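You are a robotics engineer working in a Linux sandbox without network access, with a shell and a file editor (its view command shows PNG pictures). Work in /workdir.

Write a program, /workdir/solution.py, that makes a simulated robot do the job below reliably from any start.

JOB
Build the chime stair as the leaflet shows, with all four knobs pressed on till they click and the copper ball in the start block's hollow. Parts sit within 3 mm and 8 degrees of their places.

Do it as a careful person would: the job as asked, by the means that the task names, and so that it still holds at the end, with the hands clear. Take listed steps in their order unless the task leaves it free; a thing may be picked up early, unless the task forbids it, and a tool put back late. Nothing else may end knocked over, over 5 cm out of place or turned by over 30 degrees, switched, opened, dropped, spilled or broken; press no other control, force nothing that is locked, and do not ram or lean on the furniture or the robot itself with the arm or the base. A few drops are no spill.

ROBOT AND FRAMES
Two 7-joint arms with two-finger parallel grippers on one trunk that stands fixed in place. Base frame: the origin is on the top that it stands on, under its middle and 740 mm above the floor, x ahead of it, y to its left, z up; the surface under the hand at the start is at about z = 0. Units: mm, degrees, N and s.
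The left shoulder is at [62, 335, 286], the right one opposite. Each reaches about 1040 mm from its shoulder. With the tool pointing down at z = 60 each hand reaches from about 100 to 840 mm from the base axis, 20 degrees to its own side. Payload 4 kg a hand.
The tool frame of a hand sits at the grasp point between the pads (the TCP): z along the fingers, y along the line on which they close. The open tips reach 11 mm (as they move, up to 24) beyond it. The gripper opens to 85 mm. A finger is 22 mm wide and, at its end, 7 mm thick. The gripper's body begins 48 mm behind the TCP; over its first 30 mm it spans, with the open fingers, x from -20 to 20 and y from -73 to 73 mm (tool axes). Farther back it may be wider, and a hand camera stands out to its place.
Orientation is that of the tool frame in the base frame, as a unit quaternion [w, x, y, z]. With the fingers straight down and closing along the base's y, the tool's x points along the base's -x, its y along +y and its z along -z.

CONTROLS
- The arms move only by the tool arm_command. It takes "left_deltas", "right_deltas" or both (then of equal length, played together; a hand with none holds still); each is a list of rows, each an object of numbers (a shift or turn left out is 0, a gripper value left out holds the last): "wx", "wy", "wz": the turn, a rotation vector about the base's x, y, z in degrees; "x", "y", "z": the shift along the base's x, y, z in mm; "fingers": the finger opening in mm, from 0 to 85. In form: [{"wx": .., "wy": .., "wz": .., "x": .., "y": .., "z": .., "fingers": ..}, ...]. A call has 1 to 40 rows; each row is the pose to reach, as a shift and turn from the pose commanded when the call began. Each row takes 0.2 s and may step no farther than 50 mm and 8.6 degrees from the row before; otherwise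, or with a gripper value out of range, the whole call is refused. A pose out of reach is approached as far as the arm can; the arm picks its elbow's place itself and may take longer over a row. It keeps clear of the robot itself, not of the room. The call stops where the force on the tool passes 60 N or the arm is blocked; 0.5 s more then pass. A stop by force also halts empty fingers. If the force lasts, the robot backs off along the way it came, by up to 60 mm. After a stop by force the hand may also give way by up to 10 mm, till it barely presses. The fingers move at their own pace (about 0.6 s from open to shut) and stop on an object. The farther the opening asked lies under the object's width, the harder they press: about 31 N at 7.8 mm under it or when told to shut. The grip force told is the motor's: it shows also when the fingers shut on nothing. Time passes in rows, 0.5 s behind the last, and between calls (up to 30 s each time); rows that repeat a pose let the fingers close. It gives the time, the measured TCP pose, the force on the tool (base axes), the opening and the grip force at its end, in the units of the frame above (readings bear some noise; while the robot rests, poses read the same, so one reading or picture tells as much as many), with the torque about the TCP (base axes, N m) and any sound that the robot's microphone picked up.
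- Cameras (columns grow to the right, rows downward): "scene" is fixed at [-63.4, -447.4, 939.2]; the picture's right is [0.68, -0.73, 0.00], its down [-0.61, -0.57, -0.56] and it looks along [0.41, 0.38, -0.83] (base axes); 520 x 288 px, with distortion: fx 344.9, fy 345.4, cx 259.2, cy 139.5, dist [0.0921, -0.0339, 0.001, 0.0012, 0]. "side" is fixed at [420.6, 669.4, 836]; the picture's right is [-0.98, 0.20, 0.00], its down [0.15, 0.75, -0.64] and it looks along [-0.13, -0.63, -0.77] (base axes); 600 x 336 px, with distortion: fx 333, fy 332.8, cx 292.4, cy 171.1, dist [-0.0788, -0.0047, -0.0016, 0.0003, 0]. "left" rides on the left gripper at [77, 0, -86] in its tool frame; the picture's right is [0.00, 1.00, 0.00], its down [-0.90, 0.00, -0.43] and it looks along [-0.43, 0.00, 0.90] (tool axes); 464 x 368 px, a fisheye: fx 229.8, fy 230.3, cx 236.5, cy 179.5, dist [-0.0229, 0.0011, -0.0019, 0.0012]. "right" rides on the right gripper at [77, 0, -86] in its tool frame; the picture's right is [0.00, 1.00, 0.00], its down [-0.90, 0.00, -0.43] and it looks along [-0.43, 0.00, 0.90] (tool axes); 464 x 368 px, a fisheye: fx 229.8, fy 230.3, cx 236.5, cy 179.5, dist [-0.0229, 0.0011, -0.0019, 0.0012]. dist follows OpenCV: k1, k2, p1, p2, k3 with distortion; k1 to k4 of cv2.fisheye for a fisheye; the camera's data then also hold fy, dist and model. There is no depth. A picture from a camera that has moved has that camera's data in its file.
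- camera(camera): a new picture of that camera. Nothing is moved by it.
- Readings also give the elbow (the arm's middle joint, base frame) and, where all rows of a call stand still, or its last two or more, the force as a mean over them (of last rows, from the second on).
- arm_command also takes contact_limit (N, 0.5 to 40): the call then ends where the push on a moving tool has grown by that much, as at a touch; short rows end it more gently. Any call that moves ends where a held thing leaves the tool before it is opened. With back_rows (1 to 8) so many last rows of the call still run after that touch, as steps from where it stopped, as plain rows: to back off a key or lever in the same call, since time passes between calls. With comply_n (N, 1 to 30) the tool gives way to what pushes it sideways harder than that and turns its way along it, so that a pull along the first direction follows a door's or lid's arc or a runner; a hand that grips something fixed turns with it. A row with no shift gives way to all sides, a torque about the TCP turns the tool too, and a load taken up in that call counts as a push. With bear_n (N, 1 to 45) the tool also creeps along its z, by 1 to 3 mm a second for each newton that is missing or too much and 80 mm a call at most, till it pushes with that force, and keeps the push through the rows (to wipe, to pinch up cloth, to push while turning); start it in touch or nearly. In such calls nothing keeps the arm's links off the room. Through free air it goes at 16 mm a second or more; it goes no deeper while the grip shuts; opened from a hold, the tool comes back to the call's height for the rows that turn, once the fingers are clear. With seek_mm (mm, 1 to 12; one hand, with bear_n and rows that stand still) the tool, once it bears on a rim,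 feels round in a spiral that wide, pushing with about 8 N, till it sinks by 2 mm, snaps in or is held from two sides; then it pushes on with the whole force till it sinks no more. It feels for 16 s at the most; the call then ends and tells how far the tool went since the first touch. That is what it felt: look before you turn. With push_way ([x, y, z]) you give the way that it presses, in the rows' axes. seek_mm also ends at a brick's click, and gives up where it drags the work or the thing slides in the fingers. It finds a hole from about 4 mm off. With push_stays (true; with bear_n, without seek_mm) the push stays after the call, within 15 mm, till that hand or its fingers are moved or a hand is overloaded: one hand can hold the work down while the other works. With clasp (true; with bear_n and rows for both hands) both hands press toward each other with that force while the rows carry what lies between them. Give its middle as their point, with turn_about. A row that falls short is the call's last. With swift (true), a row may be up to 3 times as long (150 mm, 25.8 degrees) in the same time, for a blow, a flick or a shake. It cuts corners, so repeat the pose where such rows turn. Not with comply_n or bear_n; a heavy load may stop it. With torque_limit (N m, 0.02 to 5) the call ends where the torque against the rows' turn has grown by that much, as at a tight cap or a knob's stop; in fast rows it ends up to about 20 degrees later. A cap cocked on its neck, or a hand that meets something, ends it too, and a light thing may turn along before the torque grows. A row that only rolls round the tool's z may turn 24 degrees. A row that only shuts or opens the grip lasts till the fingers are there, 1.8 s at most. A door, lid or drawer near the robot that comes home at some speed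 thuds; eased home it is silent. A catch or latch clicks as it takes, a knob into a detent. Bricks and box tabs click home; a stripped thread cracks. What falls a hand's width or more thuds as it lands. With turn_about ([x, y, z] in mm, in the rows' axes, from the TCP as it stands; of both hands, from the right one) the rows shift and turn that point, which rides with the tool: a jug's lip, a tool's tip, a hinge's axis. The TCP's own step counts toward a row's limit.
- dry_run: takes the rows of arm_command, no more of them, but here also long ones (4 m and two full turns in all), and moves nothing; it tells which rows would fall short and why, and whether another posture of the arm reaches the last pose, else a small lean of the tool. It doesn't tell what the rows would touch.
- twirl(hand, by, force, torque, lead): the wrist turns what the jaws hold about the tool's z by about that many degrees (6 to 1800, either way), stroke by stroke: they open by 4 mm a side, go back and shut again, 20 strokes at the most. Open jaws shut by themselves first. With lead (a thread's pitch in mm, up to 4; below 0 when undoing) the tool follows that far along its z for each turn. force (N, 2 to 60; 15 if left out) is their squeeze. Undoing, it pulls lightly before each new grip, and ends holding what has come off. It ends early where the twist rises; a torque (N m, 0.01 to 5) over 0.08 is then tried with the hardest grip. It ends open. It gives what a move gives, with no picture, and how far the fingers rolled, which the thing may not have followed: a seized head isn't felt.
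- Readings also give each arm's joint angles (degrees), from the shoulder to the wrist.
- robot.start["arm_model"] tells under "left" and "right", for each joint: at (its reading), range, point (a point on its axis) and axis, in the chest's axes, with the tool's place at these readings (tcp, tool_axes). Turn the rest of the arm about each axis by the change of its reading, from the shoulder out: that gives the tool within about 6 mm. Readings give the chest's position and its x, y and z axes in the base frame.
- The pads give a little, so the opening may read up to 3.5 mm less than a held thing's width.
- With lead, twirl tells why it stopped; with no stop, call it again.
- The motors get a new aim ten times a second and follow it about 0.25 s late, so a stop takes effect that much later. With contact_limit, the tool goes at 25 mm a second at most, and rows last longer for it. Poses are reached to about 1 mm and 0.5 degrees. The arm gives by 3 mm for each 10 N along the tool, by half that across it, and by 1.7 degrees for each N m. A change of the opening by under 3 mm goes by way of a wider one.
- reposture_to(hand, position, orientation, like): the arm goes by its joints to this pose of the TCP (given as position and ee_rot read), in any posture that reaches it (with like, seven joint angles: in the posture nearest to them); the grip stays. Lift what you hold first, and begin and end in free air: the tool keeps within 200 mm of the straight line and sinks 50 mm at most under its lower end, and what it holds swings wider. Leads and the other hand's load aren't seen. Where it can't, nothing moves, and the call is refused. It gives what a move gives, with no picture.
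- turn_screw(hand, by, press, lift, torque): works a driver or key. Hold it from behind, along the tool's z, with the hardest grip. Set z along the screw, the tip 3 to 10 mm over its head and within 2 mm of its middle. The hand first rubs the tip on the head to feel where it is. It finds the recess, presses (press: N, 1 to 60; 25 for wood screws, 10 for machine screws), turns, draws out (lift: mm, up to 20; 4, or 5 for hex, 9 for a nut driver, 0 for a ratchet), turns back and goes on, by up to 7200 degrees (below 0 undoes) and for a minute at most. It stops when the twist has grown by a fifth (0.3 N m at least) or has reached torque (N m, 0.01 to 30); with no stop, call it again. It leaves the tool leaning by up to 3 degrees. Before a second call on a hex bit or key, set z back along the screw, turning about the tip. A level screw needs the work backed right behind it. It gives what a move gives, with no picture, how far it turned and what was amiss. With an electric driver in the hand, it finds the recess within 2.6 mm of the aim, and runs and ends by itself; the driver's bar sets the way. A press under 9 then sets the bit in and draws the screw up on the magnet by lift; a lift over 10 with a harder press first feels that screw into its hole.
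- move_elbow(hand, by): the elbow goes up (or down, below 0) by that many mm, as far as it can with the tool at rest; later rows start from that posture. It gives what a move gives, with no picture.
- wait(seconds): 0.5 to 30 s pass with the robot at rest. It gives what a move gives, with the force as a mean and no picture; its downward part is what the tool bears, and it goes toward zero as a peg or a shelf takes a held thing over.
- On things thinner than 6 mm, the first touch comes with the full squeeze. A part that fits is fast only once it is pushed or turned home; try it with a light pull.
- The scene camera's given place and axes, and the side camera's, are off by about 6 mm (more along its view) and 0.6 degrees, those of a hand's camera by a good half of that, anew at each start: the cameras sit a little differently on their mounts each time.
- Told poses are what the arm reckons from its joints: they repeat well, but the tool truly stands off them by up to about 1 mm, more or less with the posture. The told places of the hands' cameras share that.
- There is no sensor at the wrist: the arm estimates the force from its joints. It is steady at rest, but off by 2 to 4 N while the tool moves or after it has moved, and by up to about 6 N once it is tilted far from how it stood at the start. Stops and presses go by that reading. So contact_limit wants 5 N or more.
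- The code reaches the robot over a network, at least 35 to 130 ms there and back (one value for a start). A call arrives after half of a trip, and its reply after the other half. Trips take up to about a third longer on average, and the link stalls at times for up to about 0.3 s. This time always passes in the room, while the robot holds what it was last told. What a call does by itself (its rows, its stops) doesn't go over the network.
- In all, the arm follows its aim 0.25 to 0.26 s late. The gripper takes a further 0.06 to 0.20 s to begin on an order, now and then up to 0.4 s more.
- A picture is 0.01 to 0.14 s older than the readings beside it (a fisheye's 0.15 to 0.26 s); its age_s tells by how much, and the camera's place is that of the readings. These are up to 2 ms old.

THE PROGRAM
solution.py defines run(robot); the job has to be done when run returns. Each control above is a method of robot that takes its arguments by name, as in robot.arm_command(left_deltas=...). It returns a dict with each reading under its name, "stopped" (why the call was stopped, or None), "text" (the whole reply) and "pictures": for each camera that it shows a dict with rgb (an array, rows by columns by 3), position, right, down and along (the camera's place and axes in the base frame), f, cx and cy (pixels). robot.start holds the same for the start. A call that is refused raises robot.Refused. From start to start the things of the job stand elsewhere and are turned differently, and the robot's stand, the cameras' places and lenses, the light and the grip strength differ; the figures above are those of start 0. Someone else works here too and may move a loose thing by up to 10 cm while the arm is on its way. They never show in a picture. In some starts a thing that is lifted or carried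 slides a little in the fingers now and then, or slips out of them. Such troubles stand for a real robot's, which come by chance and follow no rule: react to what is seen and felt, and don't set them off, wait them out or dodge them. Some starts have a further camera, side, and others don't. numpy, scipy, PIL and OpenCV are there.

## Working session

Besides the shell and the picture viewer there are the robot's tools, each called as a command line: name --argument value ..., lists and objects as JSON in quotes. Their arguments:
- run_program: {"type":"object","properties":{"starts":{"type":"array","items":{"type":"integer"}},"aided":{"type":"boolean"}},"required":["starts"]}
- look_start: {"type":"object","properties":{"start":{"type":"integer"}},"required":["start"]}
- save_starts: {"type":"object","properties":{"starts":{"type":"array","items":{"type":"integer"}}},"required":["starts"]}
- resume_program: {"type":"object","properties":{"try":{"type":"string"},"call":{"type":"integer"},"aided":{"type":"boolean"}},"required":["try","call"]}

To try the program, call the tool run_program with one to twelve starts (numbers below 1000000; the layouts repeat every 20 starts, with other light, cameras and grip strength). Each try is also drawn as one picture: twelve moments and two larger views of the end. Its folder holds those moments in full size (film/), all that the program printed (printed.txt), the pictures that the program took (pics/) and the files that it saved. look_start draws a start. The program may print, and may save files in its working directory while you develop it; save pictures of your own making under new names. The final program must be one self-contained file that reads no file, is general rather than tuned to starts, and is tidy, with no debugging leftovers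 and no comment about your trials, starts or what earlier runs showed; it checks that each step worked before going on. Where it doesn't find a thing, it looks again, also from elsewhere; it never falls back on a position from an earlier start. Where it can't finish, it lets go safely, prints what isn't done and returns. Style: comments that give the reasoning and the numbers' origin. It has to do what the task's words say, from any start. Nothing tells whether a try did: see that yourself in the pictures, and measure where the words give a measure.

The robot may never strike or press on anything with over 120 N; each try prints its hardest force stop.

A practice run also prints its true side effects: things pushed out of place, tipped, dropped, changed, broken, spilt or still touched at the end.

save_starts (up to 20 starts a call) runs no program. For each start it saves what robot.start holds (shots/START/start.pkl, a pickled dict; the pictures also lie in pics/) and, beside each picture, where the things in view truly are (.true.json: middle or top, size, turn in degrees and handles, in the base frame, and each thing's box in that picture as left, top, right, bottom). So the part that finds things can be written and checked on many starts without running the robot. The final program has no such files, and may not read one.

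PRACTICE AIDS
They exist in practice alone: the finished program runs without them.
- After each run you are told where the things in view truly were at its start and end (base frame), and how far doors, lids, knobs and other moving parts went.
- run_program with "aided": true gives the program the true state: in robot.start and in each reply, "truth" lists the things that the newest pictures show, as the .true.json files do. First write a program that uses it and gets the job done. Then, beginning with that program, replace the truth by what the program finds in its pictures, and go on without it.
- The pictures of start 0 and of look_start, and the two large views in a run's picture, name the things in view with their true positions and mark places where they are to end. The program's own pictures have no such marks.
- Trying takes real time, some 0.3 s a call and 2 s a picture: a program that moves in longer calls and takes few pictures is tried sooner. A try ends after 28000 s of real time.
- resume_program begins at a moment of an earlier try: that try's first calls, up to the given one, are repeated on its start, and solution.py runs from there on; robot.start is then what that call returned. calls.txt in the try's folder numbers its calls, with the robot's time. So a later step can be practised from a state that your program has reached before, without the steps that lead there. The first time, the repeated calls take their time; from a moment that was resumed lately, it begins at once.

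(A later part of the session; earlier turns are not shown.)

```bash
cd /workdir; ls src dev; wc -l src/*.py; diff -r src dev/src_v10 | head -300
```

```text
dev:
brief.py
build.py
cal.pkl
drops.py
ed.py
edgefit.py
episodes.pkl
falls1.pkl
falls15.py
falls2.pkl
falls3.pkl
fit0.py
he003.npy
key.sh
kin0.py
lg.py
lib0.py
lint.py
m_base.py
m_parts.py
pl.sh
seg.sh
src_v1
src_v10
src_v2
src_v3
src_v3pre
src_v4
src_v5
src_v6
src_v7
src_v8
src_v9
t.py
t1.py
t_ball.py
t_bars.py
t_detect.py
t_drop.py
t_fall.py
t_insp.py
t_line.py
t_loc.py
t_mark.py
t_models.py
t_plan.py
t_recover.py
t_route.py
t_seat.py
t_stock.py
t_survey.py
truths.py
util.py
v_drop.py
x_drop.py
x_fall.py

src:
a_frames.py
b_shapes.py
c_vision.py
d_arm.py
e_parts.py
f_scene.py
g_move.py
h_plan.py
i_job.py
y_dev.py
   106 src/a_frames.py
   459 src/b_shapes.py
   286 src/c_vision.py
   187 src/d_arm.py
   298 src/e_parts.py
   264 src/f_scene.py
   313 src/g_move.py
   219 src/h_plan.py
   330 src/i_job.py
    65 src/y_dev.py
  2527 total
diff -r src/b_shapes.py dev/src_v10/b_shapes.py
30d29
<         self.printed = None                 # points round an area that bears pictures of parts
278c277
<         shape.drum(x, y, 7, -6, z - 2, DARK)
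---
>         shape.drum(x, y, 7, -6, z - 2)
296,298d294
<     corners = [(x, y, 0) for x, y in ((-138, -210), (-138, 210), (148, 210), (148, -210))]
<     shape.printed = apply(sheet, np.vstack(
<         [np.linspace(a, b, 20) for a, b in zip(corners, corners[1:] + corners)]))
diff -r src/c_vision.py dev/src_v10/c_vision.py
163,164c163,164
<         """The picture with the edges and the print of these (shape, pose) pairs blanked out where
<         they show, so that they can't be taken for something else."""
---
>         """The picture with the edges of these (shape, pose) pairs blanked out where they show,
>         so that they can't be taken for those of something else."""
172,173d171
<             if shape.printed is not None:
<                 cv2.fillPoly(view.free, [self.project(apply(T, shape.printed)).astype(np.int32)], 0)
diff -r src/e_parts.py dev/src_v10/e_parts.py
44d43
<     core = -1.5             # nothing else can be nearer to its middle, errors allowed for
237,238d235
< 
<     core = 4.5
diff -r src/f_scene.py dev/src_v10/f_scene.py
52,55d51
<     def bearers(self, part):
<         """What a part can come to rest on."""
<         return Solids([(shape, T) for shape, T in self.everything(part) if not shape.steep])
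< 
146c142
<         return solids.clearance(skin, 0) > -3 and core > max(part.core, 1)
---
>         return solids.clearance(skin, 0) > -3 and core > (4.5 if isinstance(part, Round) else 1)
163,165c159,160
<         if not seen and part.sure and T is not None:
<             if Solids(others).screen(part.shape, before, view.eye):
<                 return
---
>         if not seen and part.sure and Solids(others).screen(part.shape, before, view.eye):
>             return
182,193d176
<     @staticmethod
<     def perches(part, T, eye, bearers):
<         """A small part that shows like T from `eye` has to rest on something. Gives the poses
<         along that line of sight in which it would."""
<         middle = apply(T, part.shape.middle)
<         half = middle[2] - apply(T, part.shape.skin)[:, 2].min()
<         for top in np.unique((bearers.centre + bearers.half)[:, 2].round()):
<             centre = eye + (middle - eye) * (top + half - eye[2]) / (middle - eye)[2]
<             foot, core = (bearers.clearance(p[None], 5) for p in (centre - half * Z, centre))
<             if abs(foot) < 1.5 and core > part.core:
<                 yield pose(*centre - middle) @ T
< 
197,198c180,181
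<         there)."""
<         others, bearers, found = self.everything(part), self.bearers(part), []
---
>         on the floor there)."""
>         others, found = self.everything(part), []
204,210c187,190
<                 if isinstance(part, Round):
<                     found += [(*self.refit(part.shape, flat, [view], others), flat)
<                               for flat in self.perches(part, T @ rest, view.eye, bearers)]
<                 else:
<                     flat = levelled(T, z if z == part.waits_at else self.floor(T)) @ rest
<                     found.append((*self.refit(part.shape, T @ rest, [view], others, ANYHOW), flat))
<         found = [entry for entry in found if not self.is_ruled_out(part, entry[2], entry[0])]
---
>                 flat = levelled(T, z if z == part.waits_at else self.floor(T)) @ rest
>                 share, T = self.refit(part.shape, T @ rest, [view], others, ANYHOW)
>                 if not self.is_ruled_out(part, flat, share):
>                     found.append((share, T, flat))
216c196
<     def locate(self, part, hint, least=SEEN):
---
>     def locate(self, part, hint):
222c202,203
<         solids, bearers, relief = Solids(others), self.bearers(part), Relief(others, 4)
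---
>         solids, relief = Solids(others), Relief(others, 4)
>         bearers = Solids([(thing, T) for thing, T in others if not thing.steep])
229c210
<             sunk, core = -solids.clearance(skin, 0), solids.clearance(skin.mean(0)[None], 5)
---
>             sunk, core = (-solids.clearance(points, 0) for points in (skin, skin.mean(0)[None]))
233c214
<                     sunk, core = 0, 5
---
>                     sunk = core = 0
235c216
<             return share + bonus - max(0, off - 2.5) / 20 - (core < part.core), T, spread
---
>             return share + bonus - max(0, off - 2.5) / 20 - (core > 1.5), T, spread
253c234
<         if share < least:
---
>         if share < SEEN:
diff -r src/y_dev.py dev/src_v10/y_dev.py
34c34
<     s.fixtures = [(f(), T) for f, (_, T) in zip([table_shape, mounts_shape, leaflet_shape, walls_shape] + [fence_stand_shape] * 9, s.fixtures)]
---
>     for sh, _ in s.fixtures[1:4]: sh.steep = True
```

```bash
cd /workdir; cat src/f_scene.py src/g_move.py
```

```text
# ---------------------------------------------------------------- the table and what is on it

SEEN = 0.5              # a thing counts as seen if this share of its edge points is met
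SURE = 0.72             # shadows and the leaflet's drawings may meet up to this share by chance

# How far off a guess may be: for a first find, for a thing on a known floor, and for the base.
# Height and tilt are left as free as the arm's own errors need.
ROUGH = (10, 10, 4, 0.5, 0.5, 4)
STANDING = (4, 4, 0.5, 0.15, 0.15, 4)
WORK = (2, 2, 0.8, 0.15, 0.15, 0.7)
ANYHOW = (10, 10, 10, 6, 6, 6)
LEVEL = (4, 4, 6, 0.15, 0.15, 4)
CLOSE = (1, 1, 1, 1, 1, 1)
IN_HAND = (3, 3, 3, 2, 2, 2)


class Scene:
    """What is known of the things on the table."""

    def __init__(self):
        stringers = [Stringer(groove) for groove in GROOVES]
        # From the low end upward, so that the fingers always have a free step beside them.
        bars = [Bar(colour, stringers) for colour in reversed(BAR_COLOURS)]
        block = EndPiece('start block', block_shape(), -106, 44, 78, (8, 84.7))
        box = EndPiece('end box', box_shape(), 106, 42, 25, (-8, 27.7))
        self.ball = Ball(block)
        self.parts = [*stringers, *bars, block, box, self.ball,         # the leaflet's order
                      *(Fence(side, block, box) for side in (-1, 1)),
                      *(Knob(piece, side) for piece in (block, box) for side in (-1, 1))]
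        self.base = self.corner = None
        self.fixtures = [(table_shape(), np.eye(4)), (mounts_shape(), np.eye(4))]
        self.trays = []
        self.ruled_out = []                 # (kind of part, pose) of what only looked like one

    def stair(self, without=None):
        """The base with the parts that are built in, as one shape."""
        shape = base_shape()
        for part in self.parts:
            if part.seat is not None and part is not without:
                shape.add(part.shape, part.seat)
        return shape

    def around(self, without=None):
        """Everything known but the stair, as (shape, pose) pairs."""
        loose = [(p.shape, p.T) for p in self.parts if p.T is not None and p is not without]
        return self.fixtures + self.trays + loose

    def everything(self, without=None):
        stair = [] if self.base is None else [(self.stair(without), self.base)]
        return self.around(without) + stair

    def bearers(self, part):
        """What a part can come to rest on."""
        return Solids([(shape, T) for shape, T in self.everything(part) if not shape.steep])

    def floor(self, T):
        """The height of the surface under a pose."""
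        floors = [(tray.solids[0][1], at, TRAY_FLOOR) for tray, at in self.trays]
        for half, at, z in floors:
            if (np.abs(apply(inv(at), T[:3, 3])[:2]) < half[:2]).all():
                return z
        return 0.0

    def facings(self):
        """Directions to try for the hand: all round, and exactly along the base and the trays."""
        along = [heading(T) for T in [self.base] + [at for _, at in self.trays]]
        return [*range(0, 360, 20), *(yaw + turn for yaw in along for turn in range(0, 360, 90))]

    def free_places(self, part, rest):
        """The poses in which a part can lie like `rest` on the table or in a tray, 28 mm clear
        of all else. The places are 50 mm apart or more, and the handiest comes first."""
        relief, skin = Relief(self.everything(part), 28), apply(rest, part.shape.skin)
        size, (x_end, y_end) = norm(skin[:, :2], axis=1).max() + 70, self.corner[:2, 3]
        spots = [pose(x, y) for x in np.arange(150 + size, x_end - size, 20)
                 for y in np.arange(y_end + size, self.base[1, 3] + 450, 20)]
        spots.sort(key=lambda T: apart(T, part.last_seen) + 2 * apart(T, self.base))
        skin = skin[::1 + len(skin) // 200]
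        skins = {yaw: apply(pose(wz=yaw), skin) for yaw in range(0, 360, 30)}
        places = []
        for spot in spots:
            if all(apart(spot, T) > 50 for T in places[::-1]):
                z = self.floor(spot)
                places += [raised(spot, z) @ pose(wz=yaw) @ rest for yaw, points in skins.items()
                           if relief.under(points + spot[:3, 3]).max() < z + 0.5]
        return places

    def refit(self, shape, T, views, others, spread=STANDING, thorough=False):
        """Fit a shape from T; gives (share, pose). To be thorough, try also what a sweep might
        mistake for it: its quarter turns and, if it is long, shifts along its length."""
        def trial(start):
            guess = Guess(start, spread, inv(start) @ pose(*apply(start, shape.middle)))
            share, = fit(views, [(shape, guess)], others, reaches=(6, 4, 2.5, 1.5))
            if shape.black or shape.hue is not None:
                share *= max(view.colour_match(shape, guess.T) for view in views)
            return share, guess.T

        turns = range(90, shape.period * thorough, 90)
        best = max([trial(T), *(trial(T @ pose(wz=turn)) for turn in turns)], key=by_first)
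        if thorough and shape.long is not None and SEEN - 0.15 < best[0]:
            shifts = [best[1] @ pose(*far * shape.long) for far in (-28, -19, -10, 10, 19, 28)]
            best = max([best, *map(trial, shifts)], key=by_first)
        return best

    def find(self, shape, views, z, others, spread=STANDING, centre=None, radius=300, **options):
        """Where the views show a shape, best first, as (share, pose). z None: on the floor."""
        found, tried, thorough = [], [], 'yaws' not in options
        for view in views:
            middle = view.tool[:2, 3] if centre is None else centre
            for T in view.sweep(shape, middle, radius, 2 if z is None else z, **options):
                if all(apart(T, other) > 3 for other in tried):
                    tried.append(T)
                    start = levelled(T, self.floor(T) if z is None else z)
                    found.append(self.refit(shape, start, views, others, spread, thorough))
        found.sort(key=lambda entry: -entry[0])
        distinct = []
        for share, T in found:
            if share > SEEN and all(apart(T, other) > 12 for _, other in distinct):
                distinct.append((share, T))
        note('find', [(round(s, 2), numbers(T)[:3].round(1).tolist(), round(heading(T), 1)) for s, T in distinct[:6]], 'next', [round(s, 2) for s, _ in found if s <= SEEN][:1])  #DBG
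        return distinct

    def spot(self, part, views, **where):
        """Look in these views for a part, and for those of its twins that aren't known yet.
        A long shape matches in many places along one part, so more places are tried for it."""
        twins = [p for p in self.parts if p.name == part.name and p.T is None and p.seat is None]
        twins.sort(key=lambda p: p is not part)
        keep = 3 + len(twins) * (1 if part.shape.long is None else 4)
        note('spot', part.name)  #DBG
        for z in dict.fromkeys([part.waits_at, None]):
            for share, T in self.find(part.shape, views, z, self.everything(), keep=keep, **where):
                if twins and self.has_room(twins[0], T) and not self.is_ruled_out(part, T, share):
                    twin = twins.pop(0)
                    flipped = part.shape.period == 180 and T[:2, 0] @ twin.last_seen[:2, 0] < 0
                    twin.T, twin.sure = T @ pose(wz=180 * flipped), share > SURE
                    if isinstance(part, Fence) and z:
                        self.fixtures.append((fence_stand_shape(), T))
            if part.T is not None:
                return True
        return False

    def has_room(self, part, T):
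        """A part can't reach into other things by more than the errors of measuring. This is
        also what tells a knob from the foot of a fence's peg, which looks just like one."""
        solids, skin = Solids(self.everything(part)), apply(T, part.shape.skin)
        core = solids.clearance(skin.mean(0)[None], 5)
        return solids.clearance(skin, 0) > -3 and core > max(part.core, 1)

    def sight(self, part, view, thorough=False):
        """Measure a part anew: somebody may have moved it, so the newest picture has the last
        word. A part that was surely there stays as it is, if the view of it is blocked."""
        before, others = part.T, self.everything(part)
        if part.strayed:
            part.views.append(view.without(others))
            T = self.locate(part, before)
            share, T = (0, T) if T is None else self.refit(part.shape, T, [view], others, CLOSE)
            seen = share > SEEN - 0.1
        else:
            share, T = self.refit(part.shape, before, [view], others, STANDING, thorough)
            known = part.sure and apart(T, before) < 3
            seen = share > SEEN - 0.1 * known and self.has_room(part, T)
        note('sight', part.name, round(float(share), 2), *([numbers(inv(before) @ T), numbers(T)] if seen else []))  #DBG
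        shown(view, [(part.shape, T if seen else before)], others)  #DBG
        if not seen and part.sure and T is not None:
            if Solids(others).screen(part.shape, before, view.eye):
                return
        if not seen:
            self.forget(part)
            if not part.strayed:
                self.spot(part, [view], centre=before[:2, 3], radius=130)
            raise Trouble('it is not where it was')
        part.T, part.last_seen, part.sure = T, T, True
        if norm(apply(T - before, part.shape.middle)) > 10 or turned(T, before) > 15:
            raise Trouble('it lies otherwise than it seemed')
        if isinstance(part, Bar) and not part.strayed:
            mark = view.shade(part.spots, T @ part.faces[0], Solids(others))
            part.mark = part.mark if mark is None else mark

    def forget(self, part):
        self.ruled_out.append((part.name, part.T))
        part.T, part.last_seen = None, part.T

    @staticmethod
    def perches(part, T, eye, bearers):
        """A small part that shows like T from `eye` has to rest on something. Gives the poses
        along that line of sight in which it would."""
        middle = apply(T, part.shape.middle)
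        half = middle[2] - apply(T, part.shape.skin)[:, 2].min()
        for top in np.unique((bearers.centre + bearers.half)[:, 2].round()):
            centre = eye + (middle - eye) * (top + half - eye[2]) / (middle - eye)[2]
            foot, core = (bearers.clearance(p[None], 5) for p in (centre - half * Z, centre))
            if abs(foot) < 1.5 and core > part.core:
                yield pose(*centre - middle) @ T

    def glimpses(self, part, view, centre, radius):
        """Where one view seems to show a part that may lie anyhow, and on anything, which may
        reverse its contrast. Gives the likeliest first, as (share, pose, the pose if it lay flat
        there)."""
        others, bearers, found = self.everything(part), self.bearers(part), []
        rests = [(rest, z) for rest in part.rests[:part.looks] for z in (4, BASE_TOP, 45, 85)]
        for rest, z in rests + [(np.eye(4), part.waits_at)] * bool(part.waits_at):
            shape = Shape(period=360 if tilt(rest) else part.shape.period)
            shape.add(part.shape, rest)
            for T in view.sweep(shape, centre, radius, z, reverse=0.6):
                if isinstance(part, Round):
                    found += [(*self.refit(part.shape, flat, [view], others), flat)
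                              for flat in self.perches(part, T @ rest, view.eye, bearers)]
                else:
                    flat = levelled(T, z if z == part.waits_at else self.floor(T)) @ rest
                    found.append((*self.refit(part.shape, T @ rest, [view], others, ANYHOW), flat))
        found = [entry for entry in found if not self.is_ruled_out(part, entry[2], entry[0])]
        seat = self.base @ part.target() if part.takes else None        # it may have fallen home
        if seat is not None and norm(seat[:2, 3] - centre[:2]) < radius:
            found.append((*self.refit(part.shape, seat, [view], others), seat))
        return sorted(found, key=lambda entry: -entry[0])

    def locate(self, part, hint, least=SEEN):
        """Measure a fallen part near `hint` in the pictures of it; None if they don't show it.
        It has to rest on something, and lies flat unless there is a prop under it. If there is,
        one picture leaves its distance in doubt, so that is tried in steps."""
        shape, others = part.shape, self.everything(part)
        views = part.views[:3] + part.views[3:][-2:]
        solids, bearers, relief = Solids(others), self.bearers(part), Relief(others, 4)

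        def trial(start, spread, bonus=0.0):
            share, T = self.refit(shape, start, views, others, spread)
            skin = apply(T, shape.skin)
            if spread is ANYHOW and relief.under(skin).max() < self.floor(T) + 1:
                bonus -= 0.12
            sunk, core = -solids.clearance(skin, 0), solids.clearance(skin.mean(0)[None], 5)
            if part.takes:                  # the solids have no hollows, but its seat is one
                miss = apply(T - self.base @ part.target(), shape.middle)
                if norm(miss[:2]) < 4 and miss[2] > -4:
                    sunk, core = 0, 5
            off = max(bearers.clearance(skin, 10), sunk)
            return share + bonus - max(0, off - 2.5) / 20 - (core < part.core), T, spread

        glimpses = self.glimpses(part, views[-1], apply(hint, shape.middle), 45)
        trials = [trial(hint, STANDING, 0.03)]
        trials += [trial(turn @ flat, STANDING, 0.05) for _, _, flat in glimpses[:12]
                   for turn in turns_about(apply(flat, shape.middle), 180 * Z)]
        for T in [hint] + [T for _, T, _ in glimpses[:4]] if len(views) > 1 else []:
            sight = unit(apply(T, shape.middle) - views[-1].eye)
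            trials += [trial(pose(*far * sight) @ T, ANYHOW) for far in range(-36, 37, 18)]
        # It may as well lie flat on something else. A knob is too small for a sweep to tell how.
        T = max(trials, key=by_first)[1]
        starts = [stood(T[:3, :3] @ up) @ T for up in part.ups if T[2, :3] @ up > 0.94][:1]
        if isinstance(part, Knob):
            starts = [pose(wz=yaw) @ rest for rest in part.rests[:2] for yaw in range(0, 180, 30)]
        trials += [trial(pose(*apply(T - start, shape.middle)) @ start, LEVEL, 0.04)
                   for start in starts]
        share, T, spread = max(trials, key=by_first)
        note('locate', part.name, round(share, 2), apply(T, shape.middle), round(tilt(T)), spread)  #DBG
        if share < least:
            return None
        trials = [trial(part.alike(T @ flip), spread) for flip in part.flips]
        note('flips', [(round(s, 2), round(part.evidence(T, views, others), 2), round(tilt(T))) for s, T, _ in trials])  #DBG
        return max(trials, key=lambda entry: entry[0] + part.evidence(entry[1], views, others))[1]

    def is_ruled_out(self, part, T, share):
< truncated lines 260-298 >
...self, arm):
        if not arm.parked and not arm.load:
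            self.cross(arm, self.parking(arm), 85)
            arm.parked = True

    def travel(self, arm, goal, gap=None):
        self.park(self.other(arm))
        arm.parked = False
        self.cross(arm, goal, gap)

    def cross(self, arm, goal, gap):
        """Up and across, to `goal` or as far over it as the things there ask. An empty hand
        takes the opening `gap` once it is up."""
        skin = hand_shape(round(max(arm.gap, gap or 0))).skin
        if arm.load:
            skin = np.vstack([skin, apply(arm.load.held, arm.load.shape.skin)])
        start, *stops, end = self.route(arm, goal, skin)
        if start[2, 3] > arm.T[2, 3] + 2 and arm.move(start):
            raise Trouble('the hand caught on something')
        if gap is not None and abs(gap - arm.gap) > 2:
            arm.command(np.zeros((1, 6)), fingers=gap)
        for stop in stops:
            arm.swing(stop)
        if end[2, 3] < arm.T[2, 3] - 10 and arm.move(end):
            raise Trouble('the hand caught on something')

    def route(self, arm, goal, skin):
        """Poses from over the hand to over `goal`; it swings through all but the first and the
        last. The joints turn evenly, so the hand goes in an arc round the shoulder, or in two by
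        way of a point beside it. A load may slip: it goes in short stretches, each no higher
        than it must be, and round the stair rather than over it."""
        relief, solids = Relief(self.scene.everything(), 16), self.obstacles(arm, now=True)
        least, stride = (HEADROOM, 70) if arm.load else (CRUISE, 400)

        def rise(T):
            points = apply(T, skin)
            return (np.maximum(relief.under(points) + HEADROOM, least) - points[:, 2]).max()

        def track(joints, count):
            return [arm.links(q)[2] for a, b in zip(joints, joints[1:])
                    for q in np.linspace(a, b, count, endpoint=False)] + [arm.links(joints[-1])[2]]

        start, end = (raised(T, max(0, rise(T))) for T in (arm.T, goal))
        first, last = arm.posture(start), arm.posture(end)
        if last is None:
            raise Trouble('a place is out of reach')
        if first is None:                   # the arc can't be foretold, so go over everything
            start, end = (raised(T, max(0, CRUISE - apply(T, skin)[:, 2].min()))
                          for T in (start, end))
            return [start, end, end]
        middle, ways = arm.links((first + last) / 2)[2], []
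        outward = pose(wz=bearing(middle[:3, 3] - arm.shoulder))
        for shift in itertools.product(range(-240, 241, 80), (-160, 0, 160), [0]):
            via = arm.posture(pose(*apply(outward, shift)) @ middle)
            if via is None or abs(via[6] - (first[6] + last[6]) / 2) > 90:
                continue
            poses = [start, *track([first, via, last], 12)[1:-1], end]
            places = np.array([T[:3, 3] for T in poses])
            needs = places[:, 2] + [0, *map(rise, poses[1:-1]), 0]
            needs[[0, -1]] = [T[2, 3] + rise(T) for T in (start, end)]
            count = norm(np.diff(places[:, :2], axis=0), axis=1).sum() / stride
            count = 2 * math.ceil(count / 2) if any(shift) else math.ceil(count + 0.01)
            marks = np.linspace(0, 24, min(count, 12) + 1).round().astype(int)
            heights = [needs[a:b + 1].max() for a, b in zip([0, *marks], [*marks[1:], 24])]
            heights = np.maximum(heights, [start[2, 3], *[0] * (len(marks) - 2), end[2, 3]])
            stops = [raised(poses[k], z - places[k, 2]) for k, z in zip(marks, heights)]
            # Each mm of the way costs more the farther the load would fall, and on what.
            places[:, 2] = np.interp(range(25), marks, heights)
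            places = np.vstack([start[:3, 3], places, end[:3, 3]])
            risk = places[1:, 2] + 600 * (relief.under(places[1:]) > 20) * bool(arm.load)
            ways.append((norm(np.diff(places, axis=0), axis=1) @ risk + 2000 * len(stops), stops))

        best = (math.inf, None)
        for cost, stops in sorted(ways, key=by_first):
            joints = [arm.posture(T) for T in stops]
            if cost < best[0] and all(q is not None for q in joints):
                room = min(solids.clearance(apply(T, skin), 12)
                           for T in track(joints, 2 + 16 // len(stops))[1:-1])
                best = min(best, (cost + 1e5 * (12 - room), stops), key=by_first)
        if best[1] is None:
            raise Trouble('no way there was found')
        note('route', round(best[0]), [T[:3, 3].round().astype(int).tolist() for T in best[1]])  #DBG
        return best[1] + [end]

    def viewpoints(self, x, y, height):
        """The arms and poses for looking at a place from above, the handiest first."""
        for arm in self.arms if y > self.scene.base[1, 3] + 100 else self.arms[::-1]:
            solids = self.obstacles(arm)
            out = unit(np.array([x, y, 0]) - arm.shoulder * [1, 1, 0])
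            inward = out * np.sign(400 - apart(pose(x, y), pose(*arm.shoulder)))
            for back, turn, aside in itertools.product(
                    (0, 60, 120), (-90, 90, -140, 140, 0), (0, -130, 130)):
                T = downward(x, y, height, bearing(out) - turn * arm.sign)
                T = pose(*back * inward) @ T @ pose(y=aside)
                if arm.room(T, 85, solids, 25) >= 25:
                    yield arm, T

    def view_from(self, x, y, suits=lambda eye: True, height=210):
        """A picture from over a place, as a list of one view, or none if no hand gets there.
        `suits` tells which positions of the camera will do."""
        points = ((arm, T) for arm, T in self.viewpoints(x, y, height)
                  if suits((T @ CAMERA)[:3, 3]))
        for arm, T in itertools.islice(points, 3):
            with contextlib.suppress(Trouble):
                self.travel(arm, T, 85)
                return [arm.look()]
        return []


# ---------------------------------------------------------------- getting to know the table

class Finder(Mover):
    def survey(self):
        """Find the base and the room, calibrate both cameras on the base, find the parts."""
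        scene = self.scene
        for arm in self.arms:
            arm.swing(downward(370, 230 * arm.sign, 260, -90 * arm.sign))
        views = {arm: [arm.look()] for arm in self.arms}
        first = views[self.left] + views[self.right]

        def landmark(name, shape, **where):
            found = scene.find(shape, first, 0, scene.fixtures, ROUGH, **where)
            if not found:
                self.left.swing(downward(330, 30, 280, 180))
                found = scene.find(shape, [self.left.look()], 0, scene.fixtures, ROUGH, **where)
            if not found:
                raise Trouble(f'the {name} was not found')
            return levelled(found[0][1], 0)

        scene.base = landmark('base', base_shape(), centre=(300, 0))
        leaflet = leaflet_shape()
        scene.fixtures.append((leaflet, landmark('leaflet', leaflet, centre=(520, 50), yaws=(0,))))
        self.right.swing(self.parking(self.right))
        views[self.right].append(self.right.look())
        scene.corner = views[self.right][-1].table_corner()
        if scene.corner is None:
            self.right.swing(raised(self.parking(self.right), 100) @ pose(wz=30))
            scene.corner = self.right.look().table_corner()
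            self.right.swing(self.parking(self.right))
        if scene.corner is None:
            raise Trouble("the table's corner was not found")
        scene.fixtures.append((walls_shape(), scene.corner))
        note('corner', scene.corner[:2, 3])  #DBG

        for arm in self.arms:
            views[arm] += self.calibrate(arm)
            self.park(arm)
        views[self.left].append(self.left.look())
        self.take_stock(views[self.left], views[self.right])

    def calibrate(self, arm):
        """The camera sits up to 6 mm and 0.6 degrees off its told place. Seen from three
        sides, the base shows by how much. If they disagree, the base has been moved."""
        scene, shape = self.scene, base_shape()
        for _ in range(3):
            x, y = scene.base[:2, 3]
            out, views = bearing(scene.base[:3, 3] - arm.shoulder), []
            for turn in (-115, 0, 115):
                self.travel(arm, downward(x, y, 165, out + turn * arm.sign), 85)
                views.append(arm.look())
            base = Guess(scene.base, (10, 10, 0.01, 0.01, 0.01, 3))
            share, = fit(views, [(shape, base)], reaches=(12, 10, 8, 5, 3, 2, 1.5, 1.5),
                         calibrate=True)
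            note('calibrated', share, numbers(arm.mount.T), numbers(base.T))  #DBG
            if share > 0.75:
                scene.base = base.T
                return views
            arm.mount.frame = arm.mount.prior
            for _, T in scene.find(shape, [arm.look()], 0, scene.fixtures, ROUGH)[:1]:
                scene.base = levelled(T, 0)
        raise Trouble('the cameras could not be calibrated on the base')

    def take_stock(self, left_views, right_views):
        scene = self.scene
        views = left_views + right_views
        for part in scene.parts:
            if isinstance(part, (Stringer, Bar)) and part.T is None:
                if not scene.spot(part, [left_views[0], left_views[-1]]):
                    scene.spot(part, left_views[1:-1])
            if isinstance(part, Stringer) and part.T is not None:
                for bar in scene.parts:     # they lie the same way round, letters and all
                    if isinstance(bar, Bar):
                        bar.last_seen = part.T
        # The pale tray hardly shows against the table, but the stringers stand in clips on it.
        stringers = [p.T for p in scene.parts if isinstance(p, Stringer) and p.T is not None]
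        if len(stringers) == 2:
            middle = pose(*sum(stringers)[:2, 3] / 2, wz=heading(stringers[0]))
            scene.trays.append((pale_tray_shape(), middle @ pose(0, -CLIPS)))
        tray = tray_shape()
        for _, T in scene.find(tray, right_views[:3], 0, scene.everything())[:1]:
            scene.trays.append((tray, levelled(T, 0)))
        for kind, pictures in ((Fence, right_views[:2]), (EndPiece, views), (Round, views)):
            for part in scene.parts:
                if isinstance(part, kind) and part.T is None:
                    scene.spot(part, pictures)

    def make_sure(self, wanted):
        """Know where the wanted part lies, and all that are tall enough to be in the hand's way."""
        for part in self.scene.parts:
            needed = part.seat is None and (part is wanted or not isinstance(part, Round))
            for _ in range(6):
                if part.T is None and needed:
                    self.search(part)
                if part.T is not None and not part.sure:
                    self.look_over(part)
        if wanted.T is None:
            raise Trouble('only things that look like it were found')

    def look_over(self, part):
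        """Look at a doubtful part from where nothing hides it, and forget it unless it shows."""
        scene, T = self.scene, part.T
        others = Solids(scene.everything(part))
        views = self.view_from(*apply(T, part.shape.middle)[:2],
                               lambda eye: not others.screen(part.shape, T, eye), 170)
        if not views or part.strayed and not self.examine(part, T, views[0]):
            scene.forget(part)
        elif not part.strayed:
            with contextlib.suppress(Trouble):
                scene.sight(part, views[0], thorough=True)

    def search(self, part):
        """Go over the whole table, from where a part was last known outward. If one of its kind
        has fallen, or it isn't found standing, look for it in every attitude. Each round looks
        from between the places of the last one."""
        scene = self.scene
        part.strayed = any(twin.strayed for twin in scene.parts if twin.name == part.name)
        for shift in (0, -95, 0):
            ys = np.arange(scene.corner[1, 3] + 150, scene.base[1, 3] + 560, 190) - shift
            places = itertools.product(np.add((130, 330, 520), shift), ys)
            places = sorted(places, key=lambda place: apart(pose(*place), part.last_seen))
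            for x, y in [part.last_seen[:2, 3] + shift / 2, *places]:
                for view in self.view_from(x, y):
                    if (self.track_down(part, view) if part.strayed
                            else scene.spot(part, [view], radius=240)):
                        return
            part.strayed = True
            scene.ruled_out.clear()
        raise Hopeless(f'the {part.name} was not found')

    def track_down(self, part, view):
        """Follow up the two best glimpses of a fallen part, those near where it fell first."""
        scene, tried = self.scene, []
        glimpses = scene.glimpses(part, view.without(scene.everything()), view.tool[:2, 3], 240)
        glimpses.sort(key=lambda entry: min(apart(entry[1], part.last_seen), 300) / 2000 - entry[0])
        note('glimpses', [(round(s, 2), apply(T, part.shape.middle).round()) for s, T, _ in glimpses[:5]])  #DBG
        for share, hint, flat in glimpses:
            middle = pose(*apply(hint, part.shape.middle))
            if share > SEEN - 0.1 and len(tried) < 2 and all(apart(middle, T) > 30 for T in tried):
                if self.examine(part, hint, view):
                    return True
                tried.append(middle)
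                scene.ruled_out.append((part.name, flat))
        return False

    def examine(self, part, hint, view):
        """Locate a fallen part in this view and in one from another side: for a long part, from
        across its length. If neither shows the face with its mark, or the opposite one, take a
        third that does. Tells whether it is there."""
        scene, shape = self.scene, part.shape
        others, middle = scene.everything(part), apply(hint, shape.middle)
        axis = unit(view.eye - middle) if shape.long is None else hint[:3, :3] @ shape.long
        views = [view] + self.view_from(
            *middle[:2], lambda eye: norm(np.cross(eye - view.eye, axis)) > 110)
        part.views = [view.without(others) for view in views]
        T = scene.locate(part, hint)
        if T is not None and part.faces:
            face = T @ part.faces[0]

            def shows_face(eye):
                return abs(unit(eye - face[:3, 3]) @ face[:3, 2]) > 0.42

            if not any(shows_face(view.eye) for view in views):
                views = self.view_from(*face[:2, 3], shows_face, 170)
                part.views += [view.without(others) for view in views]
                T = scene.locate(part, T)
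        if T is not None:
            shown(part.views[-1], [(shape, T)], others)  #DBG
            part.T, part.last_seen, part.sure = T, T, True
        return T is not None
```

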